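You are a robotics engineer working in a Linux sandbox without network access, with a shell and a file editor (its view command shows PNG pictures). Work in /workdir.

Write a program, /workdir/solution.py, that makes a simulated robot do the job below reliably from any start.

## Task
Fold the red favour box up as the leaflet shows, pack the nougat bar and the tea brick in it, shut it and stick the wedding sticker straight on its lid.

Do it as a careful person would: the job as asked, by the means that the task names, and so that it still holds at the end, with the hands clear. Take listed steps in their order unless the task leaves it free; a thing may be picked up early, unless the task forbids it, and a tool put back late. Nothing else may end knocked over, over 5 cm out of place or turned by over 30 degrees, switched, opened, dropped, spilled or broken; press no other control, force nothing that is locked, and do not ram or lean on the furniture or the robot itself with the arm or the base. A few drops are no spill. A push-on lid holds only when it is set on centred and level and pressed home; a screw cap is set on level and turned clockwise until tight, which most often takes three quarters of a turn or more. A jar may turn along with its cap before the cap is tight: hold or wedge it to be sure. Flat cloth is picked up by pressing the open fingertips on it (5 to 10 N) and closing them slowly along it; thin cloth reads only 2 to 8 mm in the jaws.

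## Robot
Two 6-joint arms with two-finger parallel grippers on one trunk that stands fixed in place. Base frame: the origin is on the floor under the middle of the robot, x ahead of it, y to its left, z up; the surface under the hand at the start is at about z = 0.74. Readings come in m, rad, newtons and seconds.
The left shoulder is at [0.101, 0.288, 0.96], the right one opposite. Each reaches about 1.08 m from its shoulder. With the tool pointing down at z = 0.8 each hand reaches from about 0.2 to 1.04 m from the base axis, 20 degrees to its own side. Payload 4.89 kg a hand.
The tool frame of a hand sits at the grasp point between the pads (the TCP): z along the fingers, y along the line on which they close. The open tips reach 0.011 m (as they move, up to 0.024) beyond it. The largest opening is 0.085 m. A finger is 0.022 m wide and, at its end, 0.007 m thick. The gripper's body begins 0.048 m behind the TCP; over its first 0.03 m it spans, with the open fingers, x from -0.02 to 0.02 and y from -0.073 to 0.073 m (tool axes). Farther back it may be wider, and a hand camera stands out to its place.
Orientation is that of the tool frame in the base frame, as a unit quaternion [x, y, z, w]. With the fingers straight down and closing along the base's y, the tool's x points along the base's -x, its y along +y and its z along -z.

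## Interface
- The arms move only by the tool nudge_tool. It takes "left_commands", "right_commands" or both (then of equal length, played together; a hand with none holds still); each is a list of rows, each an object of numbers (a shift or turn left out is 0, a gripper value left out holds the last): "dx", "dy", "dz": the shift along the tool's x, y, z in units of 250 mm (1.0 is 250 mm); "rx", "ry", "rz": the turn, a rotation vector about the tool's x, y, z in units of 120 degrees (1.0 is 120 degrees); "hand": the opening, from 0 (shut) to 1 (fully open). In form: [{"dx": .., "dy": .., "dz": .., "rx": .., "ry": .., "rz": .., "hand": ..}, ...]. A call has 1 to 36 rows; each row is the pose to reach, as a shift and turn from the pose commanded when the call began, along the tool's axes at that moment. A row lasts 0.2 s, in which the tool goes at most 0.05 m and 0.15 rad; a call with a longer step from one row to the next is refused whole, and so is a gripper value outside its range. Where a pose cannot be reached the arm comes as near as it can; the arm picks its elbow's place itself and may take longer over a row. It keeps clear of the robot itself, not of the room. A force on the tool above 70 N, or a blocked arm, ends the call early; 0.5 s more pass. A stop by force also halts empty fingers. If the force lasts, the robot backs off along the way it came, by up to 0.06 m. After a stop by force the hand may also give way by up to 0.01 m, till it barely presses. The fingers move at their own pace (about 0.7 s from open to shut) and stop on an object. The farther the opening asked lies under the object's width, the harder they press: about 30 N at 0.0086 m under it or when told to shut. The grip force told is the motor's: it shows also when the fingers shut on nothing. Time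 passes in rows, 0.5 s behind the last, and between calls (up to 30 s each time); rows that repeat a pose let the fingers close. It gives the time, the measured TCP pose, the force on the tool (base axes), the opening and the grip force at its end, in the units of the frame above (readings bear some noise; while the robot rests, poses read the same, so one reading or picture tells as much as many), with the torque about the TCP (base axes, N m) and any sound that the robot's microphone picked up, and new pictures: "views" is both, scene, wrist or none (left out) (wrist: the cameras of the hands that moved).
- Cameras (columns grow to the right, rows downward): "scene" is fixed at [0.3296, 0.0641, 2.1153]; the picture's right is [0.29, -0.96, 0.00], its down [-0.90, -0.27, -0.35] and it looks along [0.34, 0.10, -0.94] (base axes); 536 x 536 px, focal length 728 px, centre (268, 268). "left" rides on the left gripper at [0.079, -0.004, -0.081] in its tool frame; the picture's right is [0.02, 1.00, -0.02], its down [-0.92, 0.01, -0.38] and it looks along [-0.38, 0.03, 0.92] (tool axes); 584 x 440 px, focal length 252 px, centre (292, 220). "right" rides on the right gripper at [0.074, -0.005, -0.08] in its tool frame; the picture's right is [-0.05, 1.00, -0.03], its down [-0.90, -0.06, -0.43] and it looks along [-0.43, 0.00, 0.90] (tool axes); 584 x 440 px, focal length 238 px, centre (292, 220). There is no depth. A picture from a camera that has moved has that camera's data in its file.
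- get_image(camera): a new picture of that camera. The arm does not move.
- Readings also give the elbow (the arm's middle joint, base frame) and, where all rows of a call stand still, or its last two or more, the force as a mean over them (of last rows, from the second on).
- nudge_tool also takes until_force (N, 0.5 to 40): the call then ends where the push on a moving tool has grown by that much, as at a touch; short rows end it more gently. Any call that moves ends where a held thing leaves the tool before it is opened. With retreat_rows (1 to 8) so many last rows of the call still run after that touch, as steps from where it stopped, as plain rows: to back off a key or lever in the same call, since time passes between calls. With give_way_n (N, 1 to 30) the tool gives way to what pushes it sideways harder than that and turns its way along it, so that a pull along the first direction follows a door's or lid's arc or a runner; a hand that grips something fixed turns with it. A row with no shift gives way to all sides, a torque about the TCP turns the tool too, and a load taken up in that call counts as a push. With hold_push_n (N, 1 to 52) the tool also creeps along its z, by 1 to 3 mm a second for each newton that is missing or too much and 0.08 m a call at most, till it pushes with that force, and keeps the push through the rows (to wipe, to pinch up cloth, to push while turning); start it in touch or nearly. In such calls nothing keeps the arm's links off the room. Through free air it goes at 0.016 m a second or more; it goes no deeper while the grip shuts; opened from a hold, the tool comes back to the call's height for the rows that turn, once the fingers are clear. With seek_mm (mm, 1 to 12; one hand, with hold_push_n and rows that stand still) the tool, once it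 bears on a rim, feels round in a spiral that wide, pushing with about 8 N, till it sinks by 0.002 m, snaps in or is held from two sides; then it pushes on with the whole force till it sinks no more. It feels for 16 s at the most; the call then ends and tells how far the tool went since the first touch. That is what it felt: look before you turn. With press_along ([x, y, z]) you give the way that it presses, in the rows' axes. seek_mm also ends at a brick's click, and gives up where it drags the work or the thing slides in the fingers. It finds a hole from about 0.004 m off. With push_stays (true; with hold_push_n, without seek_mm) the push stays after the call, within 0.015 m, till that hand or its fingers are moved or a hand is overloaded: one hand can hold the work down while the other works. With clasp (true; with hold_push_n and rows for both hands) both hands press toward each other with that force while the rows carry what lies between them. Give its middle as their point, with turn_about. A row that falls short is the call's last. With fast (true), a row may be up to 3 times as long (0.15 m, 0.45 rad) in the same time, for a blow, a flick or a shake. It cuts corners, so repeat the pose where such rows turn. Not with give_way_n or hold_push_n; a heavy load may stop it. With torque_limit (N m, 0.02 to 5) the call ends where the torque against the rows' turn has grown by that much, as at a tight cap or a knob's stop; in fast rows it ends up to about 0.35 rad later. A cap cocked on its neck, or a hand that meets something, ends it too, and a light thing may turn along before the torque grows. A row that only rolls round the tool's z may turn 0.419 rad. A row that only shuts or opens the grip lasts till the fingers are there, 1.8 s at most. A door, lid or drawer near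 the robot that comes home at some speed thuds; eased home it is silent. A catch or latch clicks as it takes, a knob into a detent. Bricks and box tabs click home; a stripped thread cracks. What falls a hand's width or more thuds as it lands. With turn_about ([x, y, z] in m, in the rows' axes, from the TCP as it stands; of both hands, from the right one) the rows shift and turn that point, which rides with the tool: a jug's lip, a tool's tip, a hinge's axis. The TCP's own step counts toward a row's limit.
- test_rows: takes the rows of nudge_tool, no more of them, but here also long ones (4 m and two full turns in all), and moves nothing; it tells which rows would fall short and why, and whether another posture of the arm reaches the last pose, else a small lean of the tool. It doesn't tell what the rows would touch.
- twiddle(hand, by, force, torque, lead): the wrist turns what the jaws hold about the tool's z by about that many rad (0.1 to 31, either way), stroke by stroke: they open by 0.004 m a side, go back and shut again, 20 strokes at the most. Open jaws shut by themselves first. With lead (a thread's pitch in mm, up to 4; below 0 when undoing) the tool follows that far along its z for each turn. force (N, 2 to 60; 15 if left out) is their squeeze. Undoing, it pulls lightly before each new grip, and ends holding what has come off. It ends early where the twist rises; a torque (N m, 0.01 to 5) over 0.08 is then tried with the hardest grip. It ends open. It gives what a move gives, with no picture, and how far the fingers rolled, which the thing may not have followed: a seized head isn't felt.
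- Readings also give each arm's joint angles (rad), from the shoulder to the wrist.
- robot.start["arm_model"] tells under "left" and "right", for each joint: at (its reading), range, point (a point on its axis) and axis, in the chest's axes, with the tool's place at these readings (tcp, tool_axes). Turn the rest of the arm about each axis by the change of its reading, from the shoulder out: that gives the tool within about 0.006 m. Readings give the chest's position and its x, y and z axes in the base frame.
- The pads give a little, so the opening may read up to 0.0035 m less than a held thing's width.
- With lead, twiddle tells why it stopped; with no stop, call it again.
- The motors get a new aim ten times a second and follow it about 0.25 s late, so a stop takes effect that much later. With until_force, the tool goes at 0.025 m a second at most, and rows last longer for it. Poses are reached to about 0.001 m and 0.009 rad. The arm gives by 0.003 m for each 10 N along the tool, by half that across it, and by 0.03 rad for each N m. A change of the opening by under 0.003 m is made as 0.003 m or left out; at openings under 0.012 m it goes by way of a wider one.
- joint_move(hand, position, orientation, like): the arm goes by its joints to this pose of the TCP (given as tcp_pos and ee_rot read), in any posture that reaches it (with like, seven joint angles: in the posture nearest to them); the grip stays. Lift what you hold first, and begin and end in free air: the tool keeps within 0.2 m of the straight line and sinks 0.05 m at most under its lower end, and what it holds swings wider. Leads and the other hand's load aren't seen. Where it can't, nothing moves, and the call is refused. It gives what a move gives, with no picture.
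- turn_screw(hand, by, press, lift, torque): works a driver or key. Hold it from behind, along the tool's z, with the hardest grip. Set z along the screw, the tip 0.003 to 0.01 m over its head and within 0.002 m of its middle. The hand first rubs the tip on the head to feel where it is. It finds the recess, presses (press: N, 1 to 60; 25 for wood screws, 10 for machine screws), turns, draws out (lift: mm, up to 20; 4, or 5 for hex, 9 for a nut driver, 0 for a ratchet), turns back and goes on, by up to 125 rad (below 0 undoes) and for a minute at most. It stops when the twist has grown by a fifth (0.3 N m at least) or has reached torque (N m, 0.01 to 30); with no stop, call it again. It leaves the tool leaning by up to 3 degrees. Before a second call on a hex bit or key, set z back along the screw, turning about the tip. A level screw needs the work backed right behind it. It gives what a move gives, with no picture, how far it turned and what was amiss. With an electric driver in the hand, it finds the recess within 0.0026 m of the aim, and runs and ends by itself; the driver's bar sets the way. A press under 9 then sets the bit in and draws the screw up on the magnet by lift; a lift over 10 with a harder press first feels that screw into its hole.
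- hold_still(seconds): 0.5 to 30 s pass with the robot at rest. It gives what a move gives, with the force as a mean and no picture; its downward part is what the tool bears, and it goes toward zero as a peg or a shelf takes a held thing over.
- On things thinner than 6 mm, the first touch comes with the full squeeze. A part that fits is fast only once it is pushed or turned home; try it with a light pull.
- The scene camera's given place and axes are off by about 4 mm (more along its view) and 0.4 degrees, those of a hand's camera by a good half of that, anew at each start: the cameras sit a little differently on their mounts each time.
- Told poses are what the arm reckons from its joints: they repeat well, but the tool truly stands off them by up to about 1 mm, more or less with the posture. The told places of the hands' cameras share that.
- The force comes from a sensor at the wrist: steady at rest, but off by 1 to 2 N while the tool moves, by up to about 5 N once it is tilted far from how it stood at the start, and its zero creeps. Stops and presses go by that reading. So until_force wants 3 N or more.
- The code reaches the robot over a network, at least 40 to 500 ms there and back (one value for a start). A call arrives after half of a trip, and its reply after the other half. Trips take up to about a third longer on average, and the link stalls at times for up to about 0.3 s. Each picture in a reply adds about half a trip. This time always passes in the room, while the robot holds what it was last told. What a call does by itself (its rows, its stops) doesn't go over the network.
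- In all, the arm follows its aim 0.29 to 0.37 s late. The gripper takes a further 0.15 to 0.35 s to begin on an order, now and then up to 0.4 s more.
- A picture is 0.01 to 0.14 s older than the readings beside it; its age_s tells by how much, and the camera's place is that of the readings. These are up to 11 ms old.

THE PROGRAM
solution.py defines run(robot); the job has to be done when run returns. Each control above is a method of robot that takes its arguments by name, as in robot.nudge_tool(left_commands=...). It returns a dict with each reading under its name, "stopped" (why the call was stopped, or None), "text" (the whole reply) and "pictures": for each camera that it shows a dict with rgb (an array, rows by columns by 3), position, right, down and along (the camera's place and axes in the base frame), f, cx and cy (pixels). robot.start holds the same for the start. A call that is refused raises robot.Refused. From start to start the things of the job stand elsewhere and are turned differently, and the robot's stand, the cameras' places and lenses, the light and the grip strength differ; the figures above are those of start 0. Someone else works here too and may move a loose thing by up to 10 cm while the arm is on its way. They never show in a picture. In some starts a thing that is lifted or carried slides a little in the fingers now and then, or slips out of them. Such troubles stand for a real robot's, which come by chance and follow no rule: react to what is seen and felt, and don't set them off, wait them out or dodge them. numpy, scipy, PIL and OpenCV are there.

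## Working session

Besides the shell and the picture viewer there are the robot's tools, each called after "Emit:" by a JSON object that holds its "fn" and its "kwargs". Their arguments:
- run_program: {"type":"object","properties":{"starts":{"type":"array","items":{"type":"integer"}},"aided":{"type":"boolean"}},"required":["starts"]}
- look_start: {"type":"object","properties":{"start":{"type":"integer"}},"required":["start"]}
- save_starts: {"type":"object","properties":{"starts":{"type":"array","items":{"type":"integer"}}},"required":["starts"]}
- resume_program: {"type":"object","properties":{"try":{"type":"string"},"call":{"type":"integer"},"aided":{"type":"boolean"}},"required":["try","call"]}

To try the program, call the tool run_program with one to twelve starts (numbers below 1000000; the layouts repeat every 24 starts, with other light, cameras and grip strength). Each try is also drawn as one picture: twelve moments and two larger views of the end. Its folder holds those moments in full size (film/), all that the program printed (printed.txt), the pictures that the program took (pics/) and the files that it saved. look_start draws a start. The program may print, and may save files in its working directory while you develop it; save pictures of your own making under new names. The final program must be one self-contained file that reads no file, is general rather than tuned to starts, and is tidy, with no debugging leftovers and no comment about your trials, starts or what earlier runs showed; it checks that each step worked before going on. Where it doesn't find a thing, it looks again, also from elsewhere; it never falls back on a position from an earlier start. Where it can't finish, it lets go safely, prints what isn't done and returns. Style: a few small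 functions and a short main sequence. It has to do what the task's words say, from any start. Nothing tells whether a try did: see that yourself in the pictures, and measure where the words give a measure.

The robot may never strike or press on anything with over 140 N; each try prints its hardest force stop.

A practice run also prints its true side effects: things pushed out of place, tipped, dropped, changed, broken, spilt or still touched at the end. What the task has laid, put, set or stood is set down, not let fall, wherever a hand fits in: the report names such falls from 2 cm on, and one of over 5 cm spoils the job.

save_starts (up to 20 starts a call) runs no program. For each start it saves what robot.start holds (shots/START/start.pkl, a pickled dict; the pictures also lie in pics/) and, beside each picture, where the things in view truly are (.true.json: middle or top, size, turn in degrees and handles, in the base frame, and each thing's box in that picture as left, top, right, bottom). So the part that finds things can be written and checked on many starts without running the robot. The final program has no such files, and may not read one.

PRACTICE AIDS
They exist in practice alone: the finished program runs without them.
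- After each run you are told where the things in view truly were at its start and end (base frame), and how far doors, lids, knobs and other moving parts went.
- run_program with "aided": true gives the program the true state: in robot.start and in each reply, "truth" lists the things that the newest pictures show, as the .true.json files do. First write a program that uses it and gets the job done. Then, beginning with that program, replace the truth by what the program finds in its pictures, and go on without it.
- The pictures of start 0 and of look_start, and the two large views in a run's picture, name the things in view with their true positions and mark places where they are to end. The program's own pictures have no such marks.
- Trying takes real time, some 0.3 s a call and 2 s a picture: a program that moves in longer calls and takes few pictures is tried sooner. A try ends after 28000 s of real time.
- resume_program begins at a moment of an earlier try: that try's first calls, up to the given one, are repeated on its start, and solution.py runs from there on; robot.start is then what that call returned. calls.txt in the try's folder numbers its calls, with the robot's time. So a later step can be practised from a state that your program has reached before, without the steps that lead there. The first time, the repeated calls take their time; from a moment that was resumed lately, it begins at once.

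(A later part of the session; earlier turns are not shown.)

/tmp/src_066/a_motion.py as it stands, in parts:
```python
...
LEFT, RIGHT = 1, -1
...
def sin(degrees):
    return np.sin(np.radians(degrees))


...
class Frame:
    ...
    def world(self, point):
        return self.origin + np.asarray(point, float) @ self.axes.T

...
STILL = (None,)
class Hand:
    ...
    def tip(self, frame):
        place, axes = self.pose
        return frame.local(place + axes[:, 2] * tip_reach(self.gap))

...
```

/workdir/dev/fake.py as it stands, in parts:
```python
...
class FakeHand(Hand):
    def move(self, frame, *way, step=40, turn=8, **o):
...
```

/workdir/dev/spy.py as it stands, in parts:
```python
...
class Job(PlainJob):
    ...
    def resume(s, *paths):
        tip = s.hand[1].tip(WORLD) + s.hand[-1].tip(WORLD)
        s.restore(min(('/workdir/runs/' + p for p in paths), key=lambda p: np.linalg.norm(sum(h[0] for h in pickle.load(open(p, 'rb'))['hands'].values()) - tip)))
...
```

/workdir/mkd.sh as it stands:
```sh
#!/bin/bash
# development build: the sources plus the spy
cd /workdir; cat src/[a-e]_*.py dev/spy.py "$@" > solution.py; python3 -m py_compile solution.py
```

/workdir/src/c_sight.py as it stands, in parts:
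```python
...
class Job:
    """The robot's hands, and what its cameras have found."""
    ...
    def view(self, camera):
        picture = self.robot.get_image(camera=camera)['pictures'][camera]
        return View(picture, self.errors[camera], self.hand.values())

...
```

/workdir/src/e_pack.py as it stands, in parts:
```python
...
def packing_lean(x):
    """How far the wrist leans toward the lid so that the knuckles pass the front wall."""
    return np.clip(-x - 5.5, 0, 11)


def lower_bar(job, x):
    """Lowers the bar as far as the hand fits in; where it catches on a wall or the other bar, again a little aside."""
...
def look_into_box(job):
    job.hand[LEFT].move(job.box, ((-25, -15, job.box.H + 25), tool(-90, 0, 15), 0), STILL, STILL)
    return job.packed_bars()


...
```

Emit:
{"fn": "run_program", "kwargs": {"starts": [113,103,87,120,121,122,123,124,125,126,127], "aided": true}}

```text
start 113: the program ran to its end; ended at 1086 s after 530 calls; force stops 0; side effects: none; picture: runs/075_start113/film.png
truly, at the start (base frame, m): red favour box middle [0.728, -0.194, 0.739], turned -129.0 degrees; nougat bar middle [0.772, 0.152, 0.747], turned 23.0 degrees; red favour box inside top [0.732, -0.197, 0.74], turned -129.0 degrees; tea brick middle [0.963, 0.083, 0.747], turned -24.0 degrees; wedding sticker middle [0.859, -0.497, 0.812], turned -101.0 degrees; red favour box right inner wall middle [0.597, -0.358, 0.739], turned to 0.0 degrees (shut 90.0, open 0.0); red favour box right wall top middle [0.62, -0.328, 0.739], turned to 0.0 degrees (shut 90.0, open 0.0); red favour box right outer wall middle [0.644, -0.299, 0.739], turned to -0.0 degrees (shut 90.0, open 0.0); red favour box right back ear middle [0.724, -0.346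, 0.739], turned to 0.0 degrees (shut 90.0, open 0.0); red favour box right front ear middle [0.58, -0.232, 0.739], turned to -0.0 degrees (shut 90.0, open 0.0); red favour box right lid wing middle [0.802, -0.399, 0.739], turned to 0.0 degrees (shut 90.0, open 0.0); red favour box back wall middle [0.801, -0.252, 0.739], turned to -0.0 degrees (shut 90.0, open 0.0); red favour box left front ear middle [0.732, -0.041, 0.739], turned to -0.0 degrees (shut 90.0, open 0.0); red favour box front wall middle [0.655, -0.136, 0.739], turned to 0.0 degrees (shut 90.0, open 0.0); label feeder middle [0.903, -0.506, 0.775], turned -101.0 degrees; red favour box lid middle [0.873, -0.309, 0.739], turned to -0.0 degrees (shut 90.0, open 0.0)
truly, at the end (base frame, m): wedding sticker middle [0.687, -0.21, 0.808], turned -95.0 degrees; red favour box right wall top middle [0.679, -0.284, 0.809], turned to 87.4 degrees (shut 90.0, open 0.0); red favour box right outer wall middle [0.679, -0.287, 0.774], turned to 89.6 degrees (shut 90.0, open 0.0); red favour box right lid wing middle [0.681, -0.276, 0.78], turned to 89.7 degrees (shut 90.0, open 0.0); red favour box right inner wall middle [0.68, -0.28, 0.774], turned to 92.0 degrees (shut 90.0, open 0.0); red favour box front wall middle [0.63, -0.183, 0.773], turned to 89.4 degrees (shut 90.0, open 0.0); red favour box tuck flap middle [0.633, -0.183, 0.772], turned to 88.1 degrees (shut 90.0, open 0.0); red favour box lid middle [0.689, -0.188, 0.806], turned to 91.5 degrees (shut 90.0, open 0.0); red favour box back wall middle [0.746, -0.194, 0.774], turned to 90.8 degrees (shut 90.0, open 0.0)
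truly, parts that move: red favour box right inner wall turns from 90 (shut) to 0 (open) degrees: 0 at the start, 0 to 110.8 on the way, 92 at the end; red favour box right wall top turns from 90 (shut) to 0 (open) degrees: 0 at the start, -3.6 to 89.8 on the way, 87.4 at the end; red favour box right outer wall turns from 90 (shut) to 0 (open) degrees: -0 at the start, -0.4 to 91.3 on the way, 89.6 at the end; red favour box right back ear turns from 90 (shut) to 0 (open) degrees: 0 at the start, -28.5 to 164 on the way, 89.5 at the end; red favour box right front ear turns from 90 (shut) to 0 (open) degrees: -0 at the start, -27.8 to 140.3 on the way, 89.5 at the end; red favour box right lid wing turns from 90 (shut) to 0 (open) degrees: 0 at the start, 0 to 154.3 on the way, 89.7 at the end; red favour box back wall turns from 90 (shut) to 0 (open) degrees: -0 at the start, -0 to 148.5 on the way, 90.8 at the end; red favour box left front ear turns from 90 (shut) to 0 (open) degrees: -0 at the start, -27.8 to 140.1 on the way, 89.5 at the end

start 103: the program ran to its end; ended at 1153 s after 519 calls; force stops 0; side effects: none; picture: runs/075_start103/film.png
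truly, at the start (base frame, m): red favour box middle [0.735, -0.067, 0.747], turned -97.0 degrees; nougat bar middle [0.741, 0.25, 0.756], turned -3.0 degrees; red favour box inside top [0.739, -0.068, 0.749], turned -97.0 degrees; tea brick middle [0.901, 0.233, 0.756], turned 99.0 degrees; wedding sticker middle [0.998, -0.313, 0.82], turned -71.0 degrees; red favour box right front ear middle [0.629, -0.174, 0.747], turned to -0.0 degrees (shut 90.0, open 0.0); red favour box right inner wall middle [0.709, -0.269, 0.747], turned to 0.0 degrees (shut 90.0, open 0.0); red favour box right wall top middle [0.714, -0.233, 0.747], turned to 0.0 degrees (shut 90.0, open 0.0); red favour box right outer wall middle [0.718, -0.196, 0.747], turned to -0.0 degrees (shut 90.0, open 0.0); red favour box front wall middle [0.643, -0.056, 0.747], turned to 0.0 degrees (shut 90.0, open 0.0); red favour box left front ear middle [0.659, 0.062, 0.747], turned to -0.0 degrees (shut 90.0, open 0.0); red favour box right back ear middle [0.81, -0.197, 0.747], turned to 0.0 degrees (shut 90.0, open 0.0); red favour box left inner wall middle [0.76, 0.134, 0.747], turned to 0.0 degrees (shut 90.0, open 0.0); red favour box left wall top middle [0.755, 0.098, 0.747], turned to 0.0 degrees (shut 90.0, open 0.0); red favour box left outer wall middle [0.751, 0.061, 0.747], turned to -0.0 degrees (shut 90.0, open 0.0); red favour box back wall middle [0.827, -0.079, 0.747], turned to -0.0 degrees (shut 90.0, open 0.0)
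truly, at the end (base frame, m): wedding sticker middle [0.726, -0.091, 0.814], turned -89.0 degrees; red favour box right wall top middle [0.727, -0.163, 0.814], turned to 92.4 degrees (shut 90.0, open 0.0); red favour box right outer wall middle [0.727, -0.166, 0.781], turned to 89.6 degrees (shut 90.0, open 0.0); red favour box right inner wall middle [0.727, -0.159, 0.781], turned to 87.0 degrees (shut 90.0, open 0.0); red favour box right lid wing middle [0.728, -0.155, 0.787], turned to 89.9 degrees (shut 90.0, open 0.0)
truly, parts that move: red favour box right front ear turns from 90 (shut) to 0 (open) degrees: -0 at the start, -27.6 to 138.5 on the way, 89.5 at the end; red favour box right inner wall turns from 90 (shut) to 0 (open) degrees: 0 at the start, 0 to 107.5 on the way, 87 at the end; red favour box right wall top turns from 90 (shut) to 0 (open) degrees: 0 at the start, -3.3 to 94.7 on the way, 92.4 at the end; red favour box right outer wall turns from 90 (shut) to 0 (open) degrees: -0 at the start, -2.8 to 90.4 on the way, 89.6 at the end; red favour box front wall turns from 90 (shut) to 0 (open) degrees: 0 at the start, -18.8 to 147.9 on the way, 89.4 at the end; red favour box left front ear turns from 90 (shut) to 0 (open) degrees: -0 at the start, -27.6 to 138.7 on the way, 90.6 at the end; red favour box right back ear turns from 90 (shut) to 0 (open) degrees: 0 at the start, -28 to 151.8 on the way, 89.5 at the end; red favour box left inner wall turns from 90 (shut) to 0 (open) degrees: 0 at the start, 0 to 113.7 on the way, 94.8 at the end

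start 87: the program ran to its end; ended at 1147 s after 515 calls; force stops 0; side effects: none; picture: runs/075_start87/film.png
truly, at the start (base frame, m): red favour box middle [0.763, 0.123, 0.736], turned -84.0 degrees; nougat bar middle [0.833, 0.36, 0.744], turned 98.0 degrees; red favour box inside top [0.768, 0.124, 0.737], turned -84.0 degrees; tea brick middle [0.702, 0.414, 0.744], turned -162.0 degrees; wedding sticker middle [0.985, -0.273, 0.809], turned -71.0 degrees; red favour box left inner wall middle [0.742, 0.32, 0.736], turned to 0.0 degrees (shut 90.0, open 0.0); red favour box left wall top middle [0.745, 0.286, 0.736], turned to 0.0 degrees (shut 90.0, open 0.0); red favour box left front ear middle [0.663, 0.233, 0.736], turned to -0.0 degrees (shut 90.0, open 0.0); red favour box left outer wall middle [0.749, 0.252, 0.736], turned to -0.0 degrees (shut 90.0, open 0.0); red favour box right front ear middle [0.689, -0.006, 0.736], turned to -0.0 degrees (shut 90.0, open 0.0); red favour box left back ear middle [0.838, 0.252, 0.736], turned to 0.0 degrees (shut 90.0, open 0.0); red favour box right inner wall middle [0.785, -0.074, 0.736], turned to 0.0 degrees (shut 90.0, open 0.0); red favour box right wall top middle [0.781, -0.04, 0.736], turned to 0.0 degrees (shut 90.0, open 0.0); red favour box front wall middle [0.675, 0.113, 0.736], turned to 0.0 degrees (shut 90.0, open 0.0); red favour box right outer wall middle [0.778, -0.006, 0.736], turned to -0.0 degrees (shut 90.0, open 0.0); red favour box left lid wing middle [0.928, 0.252, 0.736], turned to 0.0 degrees (shut 90.0, open 0.0)
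truly, at the end (base frame, m): wedding sticker middle [0.701, 0.102, 0.797], turned -87.0 degrees; red favour box left wall top middle [0.696, 0.217, 0.798], turned to 91.5 degrees (shut 90.0, open 0.0); red favour box left outer wall middle [0.695, 0.22, 0.767], turned to 89.6 degrees (shut 90.0, open 0.0); red favour box left inner wall middle [0.696, 0.213, 0.767], turned to 87.8 degrees (shut 90.0, open 0.0); red favour box front wall middle [0.642, 0.119, 0.767], turned to 89.4 degrees (shut 90.0, open 0.0); red favour box tuck flap middle [0.645, 0.119, 0.766], turned to 88.1 degrees (shut 90.0, open 0.0); red favour box lid middle [0.702, 0.122, 0.796], turned to 91.5 degrees (shut 90.0, open 0.0)
truly, parts that move: red favour box left inner wall turns from 90 (shut) to 0 (open) degrees: 0 at the start, 0 to 110.3 on the way, 87.8 at the end; red favour box left wall top turns from 90 (shut) to 0 (open) degrees: 0 at the start, -3.1 to 93.9 on the way, 91.5 at the end; red favour box left front ear turns from 90 (shut) to 0 (open) degrees: -0 at the start, -27.8 to 139.7 on the way, 89.5 at the end; red favour box left outer wall turns from 90 (shut) to 0 (open) degrees: -0 at the start, -0.1 to 92 on the way, 89.6 at the end; red favour box right front ear turns from 90 (shut) to 0 (open) degrees: -0 at the start, -27.8 to 140.1 on the way, 89.5 at the end; red favour box left back ear turns from 90 (shut) to 0 (open) degrees: 0 at the start, -28.4 to 157.2 on the way, 89.5 at the end; red favour box right inner wall turns from 90 (shut) to 0 (open) degrees: 0 at the start, 0 to 107.9 on the way, 87.8 at the end; red favour box right wall top turns from 90 (shut) to 0 (open) degrees: 0 at the start, -3.1 to 95 on the way, 91.6 at the end

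start 120: the program ran to its end; ended at 1281 s after 536 calls; force stops 0; side effects: none; picture: runs/075_start120/film.png
truly, at the start (base frame, m): red favour box middle [0.713, 0.193, 0.742], turned -91.0 degrees; nougat bar middle [0.851, 0.54, 0.75], turned -97.0 degrees; red favour box inside top [0.717, 0.193, 0.743], turned -91.0 degrees; tea brick middle [0.608, 0.49, 0.75], turned 173.0 degrees; wedding sticker middle [0.866, -0.118, 0.815], turned -109.0 degrees; red favour box right front ear middle [0.625, 0.075, 0.742], turned to -0.0 degrees (shut 90.0, open 0.0); red favour box right inner wall middle [0.709, -0.006, 0.742], turned to 0.0 degrees (shut 90.0, open 0.0); red favour box right wall top middle [0.71, 0.029, 0.742], turned to 0.0 degrees (shut 90.0, open 0.0); red favour box right outer wall middle [0.711, 0.063, 0.742], turned to -0.0 degrees (shut 90.0, open 0.0); red favour box left inner wall middle [0.716, 0.391, 0.742], turned to 0.0 degrees (shut 90.0, open 0.0); red favour box front wall middle [0.626, 0.194, 0.742], turned to 0.0 degrees (shut 90.0, open 0.0); red favour box left front ear middle [0.629, 0.313, 0.742], turned to -0.0 degrees (shut 90.0, open 0.0); red favour box left wall top middle [0.716, 0.357, 0.742], turned to 0.0 degrees (shut 90.0, open 0.0); red favour box right back ear middle [0.797, 0.072, 0.742], turned to 0.0 degrees (shut 90.0, open 0.0); red favour box left outer wall middle [0.715, 0.322, 0.742], turned to -0.0 degrees (shut 90.0, open 0.0); red favour box back wall middle [0.801, 0.191, 0.742], turned to -0.0 degrees (shut 90.0, open 0.0)
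truly, at the end (base frame, m): wedding sticker middle [0.66, 0.166, 0.804], turned -88.0 degrees; red favour box left wall top middle [0.655, 0.28, 0.805], turned to 91.3 degrees (shut 90.0, open 0.0); red favour box left outer wall middle [0.655, 0.284, 0.773], turned to 89.6 degrees (shut 90.0, open 0.0); red favour box left lid wing middle [0.657, 0.272, 0.779], turned to 91.3 degrees (shut 90.0, open 0.0); red favour box front wall middle [0.603, 0.184, 0.773], turned to 89.4 degrees (shut 90.0, open 0.0); red favour box tuck flap middle [0.606, 0.184, 0.772], turned to 88.1 degrees (shut 90.0, open 0.0); red favour box lid middle [0.66, 0.186, 0.802], turned to 91.5 degrees (shut 90.0, open 0.0); red favour box back wall middle [0.715, 0.189, 0.773], turned to 90.9 degrees (shut 90.0, open 0.0); red favour box right wall top middle [0.664, 0.092, 0.805], turned to 92.9 degrees (shut 90.0, open 0.0); red favour box right lid wing middle [0.665, 0.1, 0.779], turned to 91.0 degrees (shut 90.0, open 0.0); red favour box right inner wall middle [0.663, 0.096, 0.773], turned to 86.5 degrees (shut 90.0, open 0.0)
truly, parts that move: red favour box right front ear turns from 90 (shut) to 0 (open) degrees: -0 at the start, -27.8 to 140.3 on the way, 89.5 at the end; red favour box right inner wall turns from 90 (shut) to 0 (open) degrees: 0 at the start, 0 to 102.3 on the way, 86.5 at the end; red favour box right wall top turns from 90 (shut) to 0 (open) degrees: 0 at the start, -3 to 94.7 on the way, 92.9 at the end; red favour box right outer wall turns from 90 (shut) to 0 (open) degrees: -0 at the start, -1.4 to 90.4 on the way, 89.6 at the end; red favour box left inner wall turns from 90 (shut) to 0 (open) degrees: 0 at the start, 0 to 108.9 on the way, 88 at the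 end; red favour box front wall turns from 90 (shut) to 0 (open) degrees: 0 at the start, -18.3 to 148.1 on the way, 89.4 at the end; red favour box left front ear turns from 90 (shut) to 0 (open) degrees: -0 at the start, -27.8 to 140.1 on the way, 89.5 at the end; red favour box left wall top turns from 90 (shut) to 0 (open) degrees: 0 at the start, -2.9 to 93.9 on the way, 91.3 at the end

start 121: the program ran to its end; ended at 1111 s after 524 calls; force stops 0; side effects: none; picture: runs/075_start121/film.png
truly, at the start (base frame, m): red favour box middle [0.739, -0.2, 0.733], turned -84.0 degrees; nougat bar middle [1.026, 0.049, 0.742], turned -157.0 degrees; red favour box inside top [0.744, -0.199, 0.735], turned -84.0 degrees; tea brick middle [0.793, 0.138, 0.742], turned -158.0 degrees; wedding sticker middle [0.715, -0.544, 0.806], turned -118.0 degrees; red favour box right front ear middle [0.665, -0.329, 0.733], turned to -0.0 degrees (shut 90.0, open 0.0); label feeder middle [0.755, -0.565, 0.769], turned -118.0 degrees; red favour box right inner wall middle [0.761, -0.401, 0.733], turned to 0.0 degrees (shut 90.0, open 0.0); red favour box right wall top middle [0.758, -0.366, 0.733], turned to 0.0 degrees (shut 90.0, open 0.0); red favour box right outer wall middle [0.754, -0.33, 0.733], turned to -0.0 degrees (shut 90.0, open 0.0); red favour box left inner wall middle [0.717, 0.001, 0.733], turned to 0.0 degrees (shut 90.0, open 0.0); red favour box front wall middle [0.651, -0.21, 0.733], turned to 0.0 degrees (shut 90.0, open 0.0); red favour box left front ear middle [0.639, -0.09, 0.733], turned to -0.0 degrees (shut 90.0, open 0.0); red favour box left wall top middle [0.721, -0.034, 0.733], turned to 0.0 degrees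 (shut 90.0, open 0.0); red favour box left outer wall middle [0.725, -0.069, 0.733], turned to -0.0 degrees (shut 90.0, open 0.0); red favour box right back ear middle [0.84, -0.31, 0.733], turned to 0.0 degrees (shut 90.0, open 0.0)
truly, at the end (base frame, m): red favour box middle [0.746, -0.142, 0.733], turned -92.0 degrees; wedding sticker middle [0.751, -0.164, 0.797], turned -92.0 degrees; red favour box right wall top middle [0.742, -0.238, 0.798], turned to 86.6 degrees (shut 90.0, open 0.0); red favour box right outer wall middle [0.742, -0.241, 0.766], turned to 89.6 degrees (shut 90.0, open 0.0); red favour box right inner wall middle [0.742, -0.234, 0.766], turned to 92.7 degrees (shut 90.0, open 0.0); red favour box right lid wing middle [0.744, -0.23, 0.771], turned to 90.5 degrees (shut 90.0, open 0.0); red favour box front wall middle [0.689, -0.14, 0.765], turned to 89.4 degrees (shut 90.0, open 0.0); red favour box tuck flap middle [0.692, -0.14, 0.764], turned to 88.1 degrees (shut 90.0, open 0.0); label feeder middle [0.755, -0.565, 0.769], turned -118.0 degrees
truly, parts that move: red favour box right front ear turns from 90 (shut) to 0 (open) degrees: -0 at the start, -25.7 to 138 on the way, 89.5 at the end; red favour box right inner wall turns from 90 (shut) to 0 (open) degrees: 0 at the start, 0 to 112.1 on the way, 92.7 at the end; red favour box right wall top turns from 90 (shut) to 0 (open) degrees: 0 at the start, -3.3 to 89.2 on the way, 86.6 at the end; red favour box right outer wall turns from 90 (shut) to 0 (open) degrees: -0 at the start, -0 to 90.6 on the way, 89.6 at the end; red favour box left inner wall turns from 90 (shut) to 0 (open) degrees: 0 at the start, -0.6 to 106.2 on the way, 87.7 at the end; red favour box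 front wall turns from 90 (shut) to 0 (open) degrees: 0 at the start, -19.1 to 147.3 on the way, 89.4 at the end; red favour box left front ear turns from 90 (shut) to 0 (open) degrees: -0 at the start, -25.7 to 138.1 on the way, 89.5 at the end; red favour box left wall top turns from 90 (shut) to 0 (open) degrees: 0 at the start, -2.8 to 94.3 on the way, 91.6 at the end

start 122: the program ran to its end; ended at 1060 s after 524 calls; force stops 0; side effects: none; picture: runs/075_start122/film.png
truly, at the start (base frame, m): red favour box middle [0.723, -0.143, 0.732], turned -99.0 degrees; nougat bar middle [0.924, 0.124, 0.74], turned -104.0 degrees; red favour box inside top [0.727, -0.144, 0.733], turned -99.0 degrees; tea brick middle [1.065, 0.115, 0.74], turned -87.0 degrees; wedding sticker middle [0.832, -0.452, 0.805], turned -100.0 degrees; red favour box left front ear middle [0.656, -0.012, 0.732], turned to -0.0 degrees (shut 90.0, open 0.0); red favour box right front ear middle [0.618, -0.248, 0.732], turned to -0.0 degrees (shut 90.0, open 0.0); red favour box left inner wall middle [0.754, 0.057, 0.732], turned to 0.0 degrees (shut 90.0, open 0.0); red favour box left wall top middle [0.749, 0.022, 0.732], turned to 0.0 degrees (shut 90.0, open 0.0); red favour box front wall middle [0.636, -0.13, 0.732], turned to -0.0 degrees (shut 90.0, open 0.0); red favour box left outer wall middle [0.743, -0.014, 0.732], turned to -0.0 degrees (shut 90.0, open 0.0); red favour box right outer wall middle [0.703, -0.273, 0.732], turned to -0.0 degrees (shut 90.0, open 0.0); red favour box right wall top middle [0.697, -0.309, 0.732], turned to 0.0 degrees (shut 90.0, open 0.0); red favour box right inner wall middle [0.692, -0.344, 0.732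], turned to 0.0 degrees (shut 90.0, open 0.0); red favour box right back ear middle [0.79, -0.275, 0.732], turned to 0.0 degrees (shut 90.0, open 0.0); red favour box left back ear middle [0.828, -0.039, 0.732], turned to 0.0 degrees (shut 90.0, open 0.0)
truly, at the end (base frame, m): wedding sticker middle [0.737, -0.106, 0.797], turned -95.0 degrees; red favour box right wall top middle [0.73, -0.183, 0.797], turned to 92.0 degrees (shut 90.0, open 0.0); red favour box right outer wall middle [0.73, -0.186, 0.765], turned to 89.6 degrees (shut 90.0, open 0.0); red favour box right inner wall middle [0.731, -0.179, 0.765], turned to 87.4 degrees (shut 90.0, open 0.0); red favour box right lid wing middle [0.732, -0.174, 0.771], turned to 90.9 degrees (shut 90.0, open 0.0)
truly, parts that move: red favour box left front ear turns from 90 (shut) to 0 (open) degrees: -0 at the start, -28.2 to 139.8 on the way, 89.5 at the end; red favour box right front ear turns from 90 (shut) to 0 (open) degrees: -0 at the start, -28.2 to 140.1 on the way, 89.5 at the end; red favour box left inner wall turns from 90 (shut) to 0 (open) degrees: 0 at the start, 0 to 110.9 on the way, 93.6 at the end; red favour box left wall top turns from 90 (shut) to 0 (open) degrees: 0 at the start, -3.3 to 89.7 on the way, 85.7 at the end; red favour box front wall turns from 90 (shut) to 0 (open) degrees: -0 at the start, -19.4 to 148.7 on the way, 89.4 at the end; red favour box left outer wall turns from 90 (shut) to 0 (open) degrees: -0 at the start, -0.8 to 92.1 on the way, 89.6 at the end; red favour box right outer wall turns from 90 (shut) to 0 (open) degrees: -0 at the start, -0.7 to 90.4 on the way, 89.6 at the end; red favour box right wall top turns from 90 (shut) to 0 (open) degrees: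 0 at the start, -3.3 to 94.5 on the way, 92 at the end

start 123: the program ran to its end; ended at 1017 s after 505 calls; force stops 0; side effects: none; picture: runs/075_start123/film.png
truly, at the start (base frame, m): red favour box middle [0.701, 0.154, 0.746], turned -92.0 degrees; nougat bar middle [0.678, 0.488, 0.754], turned 11.0 degrees; red favour box inside top [0.705, 0.154, 0.747], turned -92.0 degrees; tea brick middle [0.832, 0.472, 0.754], turned 110.0 degrees; wedding sticker middle [0.881, -0.061, 0.819], turned -77.0 degrees; red favour box left front ear middle [0.622, 0.275, 0.746], turned to -0.0 degrees (shut 90.0, open 0.0); red favour box left inner wall middle [0.71, 0.353, 0.746], turned to 0.0 degrees (shut 90.0, open 0.0); red favour box left wall top middle [0.708, 0.318, 0.746], turned to 0.0 degrees (shut 90.0, open 0.0); red favour box right front ear middle [0.612, 0.041, 0.746], turned to -0.0 degrees (shut 90.0, open 0.0); red favour box left outer wall middle [0.707, 0.283, 0.746], turned to -0.0 degrees (shut 90.0, open 0.0); red favour box right inner wall middle [0.693, -0.044, 0.746], turned to 0.0 degrees (shut 90.0, open 0.0); red favour box right wall top middle [0.694, -0.009, 0.746], turned to 0.0 degrees (shut 90.0, open 0.0); red favour box right outer wall middle [0.696, 0.026, 0.746], turned to -0.0 degrees (shut 90.0, open 0.0); red favour box front wall middle [0.616, 0.158, 0.746], turned to 0.0 degrees (shut 90.0, open 0.0); red favour box right back ear middle [0.781, 0.033, 0.746], turned to 0.0 degrees (shut 90.0, open 0.0); red favour box left back ear middle [0.791, 0.268, 0.746], turned to 0.0 degrees (shut 90.0, open 0.0)
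truly, at the end (base frame, m): wedding sticker middle [0.678, 0.178, 0.809], turned -91.0 degrees; red favour box left wall top middle [0.679, 0.292, 0.809], turned to 88.2 degrees (shut 90.0, open 0.0); red favour box left inner wall middle [0.679, 0.288, 0.778], turned to 91.2 degrees (shut 90.0, open 0.0); red favour box front wall middle [0.623, 0.199, 0.777], turned to 89.4 degrees (shut 90.0, open 0.0); red favour box tuck flap middle [0.626, 0.199, 0.776], turned to 88.1 degrees (shut 90.0, open 0.0); red favour box lid middle [0.678, 0.199, 0.807], turned to 91.5 degrees (shut 90.0, open 0.0); red favour box back wall middle [0.731, 0.198, 0.778], turned to 91.0 degrees (shut 90.0, open 0.0); red favour box right wall top middle [0.676, 0.105, 0.809], turned to 91.8 degrees (shut 90.0, open 0.0); red favour box right lid wing middle [0.677, 0.113, 0.784], turned to 90.5 degrees (shut 90.0, open 0.0); red favour box right inner wall middle [0.676, 0.109, 0.778], turned to 87.5 degrees (shut 90.0, open 0.0)
truly, parts that move: red favour box left front ear turns from 90 (shut) to 0 (open) degrees: -0 at the start, -24.7 to 138 on the way, 89.5 at the end; red favour box left inner wall turns from 90 (shut) to 0 (open) degrees: 0 at the start, 0 to 110.7 on the way, 91.2 at the end; red favour box left wall top turns from 90 (shut) to 0 (open) degrees: 0 at the start, -3.4 to 90.3 on the way, 88.2 at the end; red favour box right front ear turns from 90 (shut) to 0 (open) degrees: -0 at the start, -24.7 to 140 on the way, 89.5 at the end; red favour box left outer wall turns from 90 (shut) to 0 (open) degrees: -0 at the start, -0.5 to 90.6 on the way, 89.6 at the end; red favour box right inner wall turns from 90 (shut) to 0 (open) degrees: 0 at the start, 0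 to 107.8 on the way, 87.5 at the end; red favour box right wall top turns from 90 (shut) to 0 (open) degrees: 0 at the start, -3.3 to 94.3 on the way, 91.8 at the end; red favour box right outer wall turns from 90 (shut) to 0 (open) degrees: -0 at the start, -0.7 to 90.4 on the way, 89.6 at the end

start 124: the program ran to its end; ended at 1137 s after 556 calls; force stops 0; side effects: none; picture: runs/075_start124/film.png
truly, at the start (base frame, m): red favour box middle [0.708, -0.11, 0.735], turned -98.0 degrees; nougat bar middle [0.883, 0.161, 0.744], turned -127.0 degrees; red favour box inside top [0.712, -0.111, 0.737], turned -98.0 degrees; tea brick middle [0.821, 0.261, 0.744], turned 17.0 degrees; wedding sticker middle [0.964, -0.321, 0.808], turned -86.0 degrees; red favour box left inner wall middle [0.737, 0.088, 0.735], turned to 0.0 degrees (shut 90.0, open 0.0); red favour box left front ear middle [0.64, 0.016, 0.735], turned to -0.0 degrees (shut 90.0, open 0.0); red favour box left wall top middle [0.732, 0.052, 0.735], turned to 0.0 degrees (shut 90.0, open 0.0); red favour box left outer wall middle [0.727, 0.016, 0.735], turned to -0.0 degrees (shut 90.0, open 0.0); red favour box right inner wall middle [0.679, -0.309, 0.735], turned to 0.0 degrees (shut 90.0, open 0.0); red favour box right wall top middle [0.684, -0.273, 0.735], turned to 0.0 degrees (shut 90.0, open 0.0); red favour box right outer wall middle [0.69, -0.237, 0.735], turned to -0.0 degrees (shut 90.0, open 0.0); red favour box right back ear middle [0.776, -0.236, 0.735], turned to 0.0 degrees (shut 90.0, open 0.0); red favour box front wall middle [0.623, -0.098, 0.735], turned to -0.0 degrees (shut 90.0, open 0.0); red favour box right front ear middle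 [0.607, -0.211, 0.735], turned to -0.0 degrees (shut 90.0, open 0.0); red favour box left back ear middle [0.809, -0.009, 0.735], turned to 0.0 degrees (shut 90.0, open 0.0)
truly, at the end (base frame, m): wedding sticker middle [0.71, -0.131, 0.802], turned -91.0 degrees; red favour box right wall top middle [0.7, -0.201, 0.802], turned to 92.1 degrees (shut 90.0, open 0.0); red favour box right outer wall middle [0.7, -0.205, 0.769], turned to 89.6 degrees (shut 90.0, open 0.0); red favour box right inner wall middle [0.7, -0.197, 0.769], turned to 87.3 degrees (shut 90.0, open 0.0); red favour box right lid wing middle [0.701, -0.193, 0.775], turned to 91.0 degrees (shut 90.0, open 0.0); red favour box front wall middle [0.65, -0.108, 0.768], turned to 89.3 degrees (shut 90.0, open 0.0); red favour box tuck flap middle [0.653, -0.108, 0.767], turned to 88.1 degrees (shut 90.0, open 0.0)
truly, parts that move: red favour box left inner wall turns from 90 (shut) to 0 (open) degrees: 0 at the start, 0 to 113.2 on the way, 96.1 at the end; red favour box left front ear turns from 90 (shut) to 0 (open) degrees: -0 at the start, -26.8 to 138 on the way, 89.5 at the end; red favour box left wall top turns from 90 (shut) to 0 (open) degrees: 0 at the start, -3.2 to 87.6 on the way, 83.3 at the end; red favour box left outer wall turns from 90 (shut) to 0 (open) degrees: -0 at the start, -0.5 to 92.6 on the way, 89.6 at the end; red favour box right inner wall turns from 90 (shut) to 0 (open) degrees: 0 at the start, 0 to 109.9 on the way, 87.3 at the end; red favour box right wall top turns from 90 (shut) to 0 (open) degrees: 0 at the start, -3.4 to 98.3 on the way, 92.1 at the end; red favour box right outer wall turns from 90 (shut) to 0 (open) degrees: -0 at the start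, -1 to 90.4 on the way, 89.6 at the end; red favour box right back ear turns from 90 (shut) to 0 (open) degrees: 0 at the start, -27.9 to 152.9 on the way, 89.5 at the end

start 125: the program ran to its end; ended at 1028 s after 517 calls; force stops 0; side effects: none; picture: runs/075_start125/film.png
truly, at the start (base frame, m): red favour box middle [0.77, 0.246, 0.75], turned -72.0 degrees; nougat bar middle [0.792, 0.589, 0.759], turned 21.0 degrees; red favour box inside top [0.774, 0.247, 0.752], turned -72.0 degrees; tea brick middle [0.565, 0.597, 0.759], turned 66.0 degrees; wedding sticker middle [0.913, -0.065, 0.823], turned -89.0 degrees; red favour box left inner wall middle [0.712, 0.429, 0.75], turned to 0.0 degrees (shut 90.0, open 0.0); red favour box left wall top middle [0.722, 0.398, 0.75], turned to 0.0 degrees (shut 90.0, open 0.0); red favour box right front ear middle [0.723, 0.107, 0.75], turned to -0.0 degrees (shut 90.0, open 0.0); red favour box left front ear middle [0.651, 0.332, 0.75], turned to -0.0 degrees (shut 90.0, open 0.0); red favour box left outer wall middle [0.732, 0.366, 0.75], turned to -0.0 degrees (shut 90.0, open 0.0); red favour box left back ear middle [0.817, 0.385, 0.75], turned to 0.0 degrees (shut 90.0, open 0.0); red favour box front wall middle [0.686, 0.219, 0.75], turned to 0.0 degrees (shut 90.0, open 0.0); red favour box right inner wall middle [0.828, 0.063, 0.75], turned to 0.0 degrees (shut 90.0, open 0.0); red favour box right wall top middle [0.818, 0.094, 0.75], turned to 0.0 degrees (shut 90.0, open 0.0); red favour box right outer wall middle [0.808, 0.126, 0.75], turned to -0.0 degrees (shut 90.0, open 0.0); red favour box left lid wing middle [0.905, 0.401, 0.75], turned to 0.0 degrees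 (shut 90.0, open 0.0)
truly, at the end (base frame, m): wedding sticker middle [0.681, 0.206, 0.81], turned -86.0 degrees; red favour box left wall top middle [0.67, 0.317, 0.81], turned to 90.6 degrees (shut 90.0, open 0.0); red favour box front wall middle [0.618, 0.22, 0.78], turned to 89.5 degrees (shut 90.0, open 0.0); red favour box left inner wall middle [0.67, 0.314, 0.781], turned to 88.7 degrees (shut 90.0, open 0.0); red favour box tuck flap middle [0.621, 0.22, 0.779], turned to 88.1 degrees (shut 90.0, open 0.0); red favour box lid middle [0.677, 0.225, 0.808], turned to 91.5 degrees (shut 90.0, open 0.0); red favour box back wall middle [0.735, 0.229, 0.78], turned to 90.8 degrees (shut 90.0, open 0.0); red favour box right wall top middle [0.684, 0.132, 0.81], turned to 91.5 degrees (shut 90.0, open 0.0); red favour box right lid wing middle [0.685, 0.141, 0.786], turned to 90.6 degrees (shut 90.0, open 0.0); red favour box right inner wall middle [0.684, 0.136, 0.781], turned to 87.8 degrees (shut 90.0, open 0.0); red favour box right outer wall middle [0.684, 0.129, 0.78], turned to 89.5 degrees (shut 90.0, open 0.0)
truly, parts that move: red favour box left inner wall turns from 90 (shut) to 0 (open) degrees: 0 at the start, 0 to 110.8 on the way, 88.7 at the end; red favour box left wall top turns from 90 (shut) to 0 (open) degrees: 0 at the start, -3.1 to 93.2 on the way, 90.6 at the end; red favour box right front ear turns from 90 (shut) to 0 (open) degrees: -0 at the start, -27.2 to 140.1 on the way, 89.5 at the end; red favour box left front ear turns from 90 (shut) to 0 (open) degrees: -0 at the start, -27.2 to 137 on the way, 89.5 at the end; red favour box left outer wall turns from 90 (shut) to 0 (open) degrees: -0 at the start, -0 to 90.4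 on the way, 89.5 at the end; red favour box left back ear turns from 90 (shut) to 0 (open) degrees: 0 at the start, -27.8 to 154.2 on the way, 89.7 at the end; red favour box front wall turns from 90 (shut) to 0 (open) degrees: 0 at the start, -19.2 to 147.8 on the way, 89.5 at the end; red favour box right inner wall turns from 90 (shut) to 0 (open) degrees: 0 at the start, 0 to 110 on the way, 87.8 at the end

start 126: the program ran to its end; ended at 1148 s after 561 calls; force stops 0; side effects: none; picture: runs/075_start126/film.png
truly, at the start (base frame, m): red favour box middle [0.763, -0.092, 0.749], turned -117.0 degrees; nougat bar middle [1.002, 0.125, 0.757], turned -27.0 degrees; red favour box inside top [0.767, -0.094, 0.75], turned -117.0 degrees; tea brick middle [0.995, 0.01, 0.757], turned -23.0 degrees; wedding sticker middle [0.943, -0.456, 0.822], turned -104.0 degrees; red favour box right inner wall middle [0.67, -0.271, 0.749], turned to 0.0 degrees (shut 90.0, open 0.0); red favour box right wall top middle [0.686, -0.24, 0.749], turned to 0.0 degrees (shut 90.0, open 0.0); red favour box left front ear middle [0.74, 0.055, 0.749], turned to -0.0 degrees (shut 90.0, open 0.0); red favour box right outer wall middle [0.703, -0.208, 0.749], turned to -0.0 degrees (shut 90.0, open 0.0); red favour box right back ear middle [0.786, -0.239, 0.749], turned to 0.0 degrees (shut 90.0, open 0.0); red favour box left inner wall middle [0.856, 0.088, 0.749], turned to 0.0 degrees (shut 90.0, open 0.0); red favour box left wall top middle [0.84, 0.057, 0.749], turned to 0.0 degrees (shut 90.0, open 0.0); red favour box right lid wing middle [0.869, -0.272, 0.749], turned to 0.0 degrees (shut 90.0, open 0.0); red favour box left outer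 wall middle [0.824, 0.025, 0.749], turned to -0.0 degrees (shut 90.0, open 0.0); red favour box right front ear middle [0.63, -0.158, 0.749], turned to -0.0 degrees (shut 90.0, open 0.0); red favour box front wall middle [0.684, -0.051, 0.749], turned to 0.0 degrees (shut 90.0, open 0.0)
truly, at the end (base frame, m): red favour box middle [0.733, -0.134, 0.749], turned -91.0 degrees; wedding sticker middle [0.732, -0.155, 0.813], turned -91.0 degrees; red favour box right wall top middle [0.731, -0.229, 0.814], turned to 87.1 degrees (shut 90.0, open 0.0); red favour box right outer wall middle [0.731, -0.233, 0.782], turned to 89.6 degrees (shut 90.0, open 0.0); red favour box right inner wall middle [0.731, -0.225, 0.782], turned to 92.2 degrees (shut 90.0, open 0.0); red favour box right lid wing middle [0.732, -0.221, 0.788], turned to 89.7 degrees (shut 90.0, open 0.0); red favour box front wall middle [0.676, -0.133, 0.781], turned to 89.4 degrees (shut 90.0, open 0.0); red favour box tuck flap middle [0.679, -0.133, 0.78], turned to 88.1 degrees (shut 90.0, open 0.0)
truly, parts that move: red favour box right inner wall turns from 90 (shut) to 0 (open) degrees: 0 at the start, 0 to 110.8 on the way, 92.2 at the end; red favour box right wall top turns from 90 (shut) to 0 (open) degrees: 0 at the start, -3.2 to 89.7 on the way, 87.1 at the end; red favour box left front ear turns from 90 (shut) to 0 (open) degrees: -0 at the start, -27.8 to 139.6 on the way, 89.5 at the end; red favour box right outer wall turns from 90 (shut) to 0 (open) degrees: -0 at the start, -0 to 91.1 on the way, 89.6 at the end; red favour box right back ear turns from 90 (shut) to 0 (open) degrees: 0 at the start, -27.9 to 152.9 on the way, 89.5 at the end; red favour box left inner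 wall turns from 90 (shut) to 0 (open) degrees: 0 at the start, 0 to 107.3 on the way, 87.3 at the end; red favour box left wall top turns from 90 (shut) to 0 (open) degrees: 0 at the start, -3.3 to 94.4 on the way, 92.1 at the end; red favour box right lid wing turns from 90 (shut) to 0 (open) degrees: 0 at the start, 0 to 154.2 on the way, 89.7 at the end

start 127: the program ran to its end; ended at 1117 s after 506 calls; force stops 0; side effects: none; picture: runs/075_start127/film.png
truly, at the start (base frame, m): red favour box middle [0.735, -0.068, 0.747], turned -97.0 degrees; nougat bar middle [0.741, 0.25, 0.756], turned -3.0 degrees; red favour box inside top [0.739, -0.068, 0.749], turned -97.0 degrees; tea brick middle [0.901, 0.233, 0.756], turned 99.0 degrees; wedding sticker middle [0.998, -0.313, 0.82], turned -71.0 degrees; red favour box right inner wall middle [0.709, -0.269, 0.747], turned to 0.0 degrees (shut 90.0, open 0.0); red favour box right wall top middle [0.714, -0.233, 0.747], turned to 0.0 degrees (shut 90.0, open 0.0); red favour box right front ear middle [0.629, -0.174, 0.747], turned to -0.0 degrees (shut 90.0, open 0.0); red favour box right outer wall middle [0.718, -0.196, 0.747], turned to -0.0 degrees (shut 90.0, open 0.0); red favour box right back ear middle [0.81, -0.197, 0.747], turned to 0.0 degrees (shut 90.0, open 0.0); red favour box front wall middle [0.643, -0.056, 0.747], turned to 0.0 degrees (shut 90.0, open 0.0); red favour box left inner wall middle [0.76, 0.134, 0.747], turned to 0.0 degrees (shut 90.0, open 0.0); red favour box left wall top middle [0.755, 0.098, 0.747], turned to 0.0 degrees (shut 90.0, open 0.0); red favour box left front ear middle [0.659, 0.062, 0.747], turned to -0.0 degrees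 (shut 90.0, open 0.0); red favour box back wall middle [0.827, -0.079, 0.747], turned to -0.0 degrees (shut 90.0, open 0.0); red favour box left outer wall middle [0.751, 0.061, 0.747], turned to -0.0 degrees (shut 90.0, open 0.0)
truly, at the end (base frame, m): wedding sticker middle [0.715, -0.092, 0.814], turned -83.0 degrees; red favour box right wall top middle [0.724, -0.165, 0.814], turned to 92.3 degrees (shut 90.0, open 0.0); red favour box right outer wall middle [0.725, -0.168, 0.781], turned to 89.6 degrees (shut 90.0, open 0.0); red favour box right inner wall middle [0.724, -0.161, 0.781], turned to 87.0 degrees (shut 90.0, open 0.0); red favour box right lid wing middle [0.725, -0.156, 0.787], turned to 91.0 degrees (shut 90.0, open 0.0)
truly, parts that move: red favour box right inner wall turns from 90 (shut) to 0 (open) degrees: 0 at the start, 0 to 104.4 on the way, 87 at the end; red favour box right wall top turns from 90 (shut) to 0 (open) degrees: 0 at the start, -3.4 to 94.7 on the way, 92.3 at the end; red favour box right front ear turns from 90 (shut) to 0 (open) degrees: -0 at the start, -27.7 to 138.4 on the way, 89.5 at the end; red favour box right outer wall turns from 90 (shut) to 0 (open) degrees: -0 at the start, -3.8 to 90.4 on the way, 89.6 at the end; red favour box right back ear turns from 90 (shut) to 0 (open) degrees: 0 at the start, -27.8 to 153.4 on the way, 89.5 at the end; red favour box front wall turns from 90 (shut) to 0 (open) degrees: 0 at the start, -19.2 to 148 on the way, 89.4 at the end; red favour box left inner wall turns from 90 (shut) to 0 (open) degrees: 0 at the start, 0 to 112.3 on the way, 94.8 at the end; red favour box left wall top turns from 90 (shut) to 0 (open) degrees: 0 at the start, -3.4 to 88.5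 on the way, 84.5 at the end
```

```bash
cd /workdir && for d in runs/075_start*; do echo "${d#runs/}" $(grep ' down ' $d/log.txt | awk '{print $1,$3}') '|' $(grep -E 'stuck|DONE|EXC' $d/log.txt | cut -c1-110); done; echo; tail -22 runs/075_start127/log.txt | cut -c1-200; grep -E 'sticker|stick_on|bear_on' runs/075_start127/trace.txt | tail -44 | head -22; echo; grep -h stuck runs/07[23]_start*/log.txt runs/068*/log.txt | awk '{printf "%s ", $4}'
```

```text
075_start103 #369 0,-0,10 #413 -8,1,24 | #517 stuck 2,-22/-0.6 (1,-22/-1/2) DONE 2446
075_start113 #374 1,0,12 #424 -9,1,25 | #528 stuck 1,-23/0.3 (1,-23/1/2) DONE 2357
075_start120 #385 0,0,11 #429 -12,-0,26 | #534 stuck 1,-22/-0.3 (-0,-22/-1/2) DONE 2549
075_start121 #374 -0,0,10 #418 -11,0,26 | #522 stuck 5,-22/0.5 (5,-23/1/2) DONE 2326
075_start122 #366 -0,0,10 #417 -14,-1,27 | #522 stuck 0,-19/0.1 (-0,-18/-0/3) DONE 2354
075_start123 #355 -0,1,11 #399 -13,-0,26 | #503 stuck 2,-21/-0.2 (2,-21/0/3) DONE 2144
075_start124 #368 -0,-0,11 #415 -16,-0,27 | #554 stuck 6,-24/1.2 (6,-24/2/3) DONE 2481
075_start125 #368 0,1,12 #412 -9,1,24 | #515 stuck 2,-19/-0.8 (1,-19/-1/2) DONE 2257
075_start126 #405 -0,1,10 #456 -12,0,25 | #559 stuck -1,-22/0.7 (-0,-22/0/2) DONE 2551
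075_start127 #366 0,1,12 #401 -8,-0,24 | #504 stuck 1,-20/-1.1 (-0,-20/-1/2) DONE 2328
075_start87 #366 -0,1,11 #410 -9,0,24 | #513 stuck -1,-22/-0.6 (-2,-22/-0/2) DONE 2426

#333 fold_tuck_flap lid=-34 tuck=60  
#341 pack | lid=-35
#349 keep_hold | tuck=62
 #363 over -30,-1,99 f-1,0,-2 g41 n -31,-0,101/0/0 
 #366 down 0,1,12 f0,-1,-1 g41 n -0,1,14/0/0 
#370 in box 1,1 | n -0,1,14
#379 in box 36,-2 | n 36,-2,14
 #398 over -31,0,99 f-1,0,-2 g42 n 35,-3,14/1/0 t -31,1,102/0/3 
 #401 down -8,-0,24 f-1,1,-0 g42 n 35,-3,14/1/0 t -9,0,27/0/3 
#405 in box 36,-3 -9,1 | n 35,-3,14 t -9,0,14
#413 shut_lid lid=-37(-35) tuck=62  
 #422 above -17,-25,111 f-2,-2,3 g49 t -9,1,14/0/0 lid=52 tuck=114
 #426 in -29,-25,82 f2,-0,2 g54 n 35,-3,14/0/0 t -9,-0,14/0/0 lid=72 tuck=103
 #431 closed -39,-25,66 f4,-0,15 g51 n 35,-3,14/0/0 t -9,-0,14/0/0 lid=91 tuck=88
#441 shut_lid lid=90(91)  
 #449 pinched 228,-282,82 f2,-4,-0 g0 w 253,-277,83/11/0 
 #452 peeled 237,-280,150 f-1,-3,-0 g0 w 251,-276,131/11/50 
 #455 borne -61,-166,153 f-1,-4,0 g0 w -43,-166,135/-1/44 
 #466 aloft -15,-20,152 f-1,-5,-1 g0 w 4,-19,136/-1/40 
#503 stick_on lid=90(92)  
#504 stuck 1,-20/-1.1 (-0,-20/-1/2)
DONE 2328
#228 bear_on:783 l:-24,24,4.1 f-2,3,46 g0.0 
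#442 peel_sticker:1486 r:-150,-229,150.8 f1,-2,0 g85.2 
#444 peel_sticker:1488 r:242,-278,126.3 f-0,-1,0 g85.2 
#446 peel_sticker:1492 r:198,-288,91.2 f-0,-3,-0 g30.0 
#447 peel_sticker:1493 r:227,-282,82.1 f-1,-3,-1 g30.0 
#448 peel_sticker:1496 r:228,-282,82.1 f2,-4,-0 g0.4 
#450 peel_sticker:1498 r:242,-280,115.6 f-0,-3,-0 g0.4 
#451 peel_sticker:1499 r:237,-280,149.8 f-1,-3,-0 g0.4 
#453 peel_sticker:1501 r:-61,-166,153.3 f-1,-4,0 g0.4 
#460 aim_sticker:1515 r:-14,-21,152.4 f-1,-5,-1 g0.4 
#467 lay_sticker:1527 r:-24,-19,78.2 f-1,-4,-1 g0.4 
#468 lay_sticker:1528 l:28,21,117.7 f-1,0,-1 g0.0 
#469 bear_on:781 l:27,-19,84.1 f-1,0,-0 g0.0 
#470 bear_on:782 l:28,-19,72.1 f-0,0,0 g0.0 T
#471 bear_on:783 l:28,-19,71.9 f-3,2,12 g0.0 
#472 lay_sticker:1530 r:-22,-19,82.6 f-2,-6,-1 g12.0 
#473 lay_sticker:1531 r:-55,-20,82.1 f-2,-5,-1 g12.0 
#474 lay_sticker:1532 r:-75,-139,172.5 f-1,-4,-1 g12.0 
#475 lay_sticker:1533 l:28,-19,79.8 f-1,1,-1 g0.0 
#476 stick_on:1544 l:27,-34,70.5 f-0,-0,-0 g0.0 
#477 stick_on:1545 l:27,-34,69.2 f-4,2,12 g0.0 
#478 stick_on:1546 l:27,-34,75.8 f0,0,-1 g0.0 

(6,-22/-1/2) (4,-21/-2/3) (-1,-22/-0/2) (5,-22/-0/3) (3,-19/-0/2) (5,-20/-1/3) (1,-21/-1/2) (-0,-23/-1/2) (-0,-23/-0/3) (5,-22/1/3) (-1,-21/-1/2) (2,-21/-1/2) (1,-21/-0/2) (-1,-22/-0/3) (5,-22/-0/2) (0,-20/-1/2) (4,-23/-0/3) (1,-22/-1/2) (3,-21/-1/3) (2,-21/-1/2) (1,-22/-0/3) (-0,-21/1/3) (-0,-21/-1/2) (2,-21/-2/3) (2,-21/-1/2) (-0,-21/-1/2) (1,-23/-1/3) 
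```

```bash
cd /workdir && ls runs/075_start127/*.pkl | tail -22 | head -9 | tr '\n' ' '; P=$(ls runs/075_start127/039*_look.pkl | tail -1); echo $P; cat > dev/x.py <<E


def main(robot):
    job = Job(robot); job.resume('${P#runs/}')
    box = job.box; hand = job.hand[LEFT]; hand.gap = 38; high = hand.tip(box)[2]
    job.view('scene')
    true = box.origin.copy(); box.origin = box.world(21 * Y)
    lower_bar(job, -8)
    hand.move(box, ((-8, hand.tip(box)[1], 50),), ((-25, 0, high),), step=10)
    box.origin = true
    lower_bar(job, -3.5)
    x, y, height = hand.tip(box)
    hand.move(box, ((x, y, height + 1), None, hand.width + 7), *[STILL] * 4)
    hand.move(box, ((x + 20 * sin(packing_lean(x)), y, max(50, height)),), ((-25, 0, high),), step=10)
    look_into_box(job)
E
./mkd.sh dev/x.py; sed -n 396,400p runs/075_start127/calls.txt
```

```text
runs/075_start127/0384_look.pkl runs/075_start127/0385_bars.pkl runs/075_start127/0388_barnear.pkl runs/075_start127/0396_look.pkl runs/075_start127/0398_rep.pkl runs/075_start127/0401_rep.pkl runs/075_start127/0405_packed.pkl runs/075_start127/0413_look.pkl runs/075_start127/0422_rep.pkl runs/075_start127/0396_look.pkl
396 907.4 s get_image
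397 912.1 s nudge_tool
398 912.3 s get_image
399 914.1 s nudge_tool
400 920.4 s nudge_tool
```

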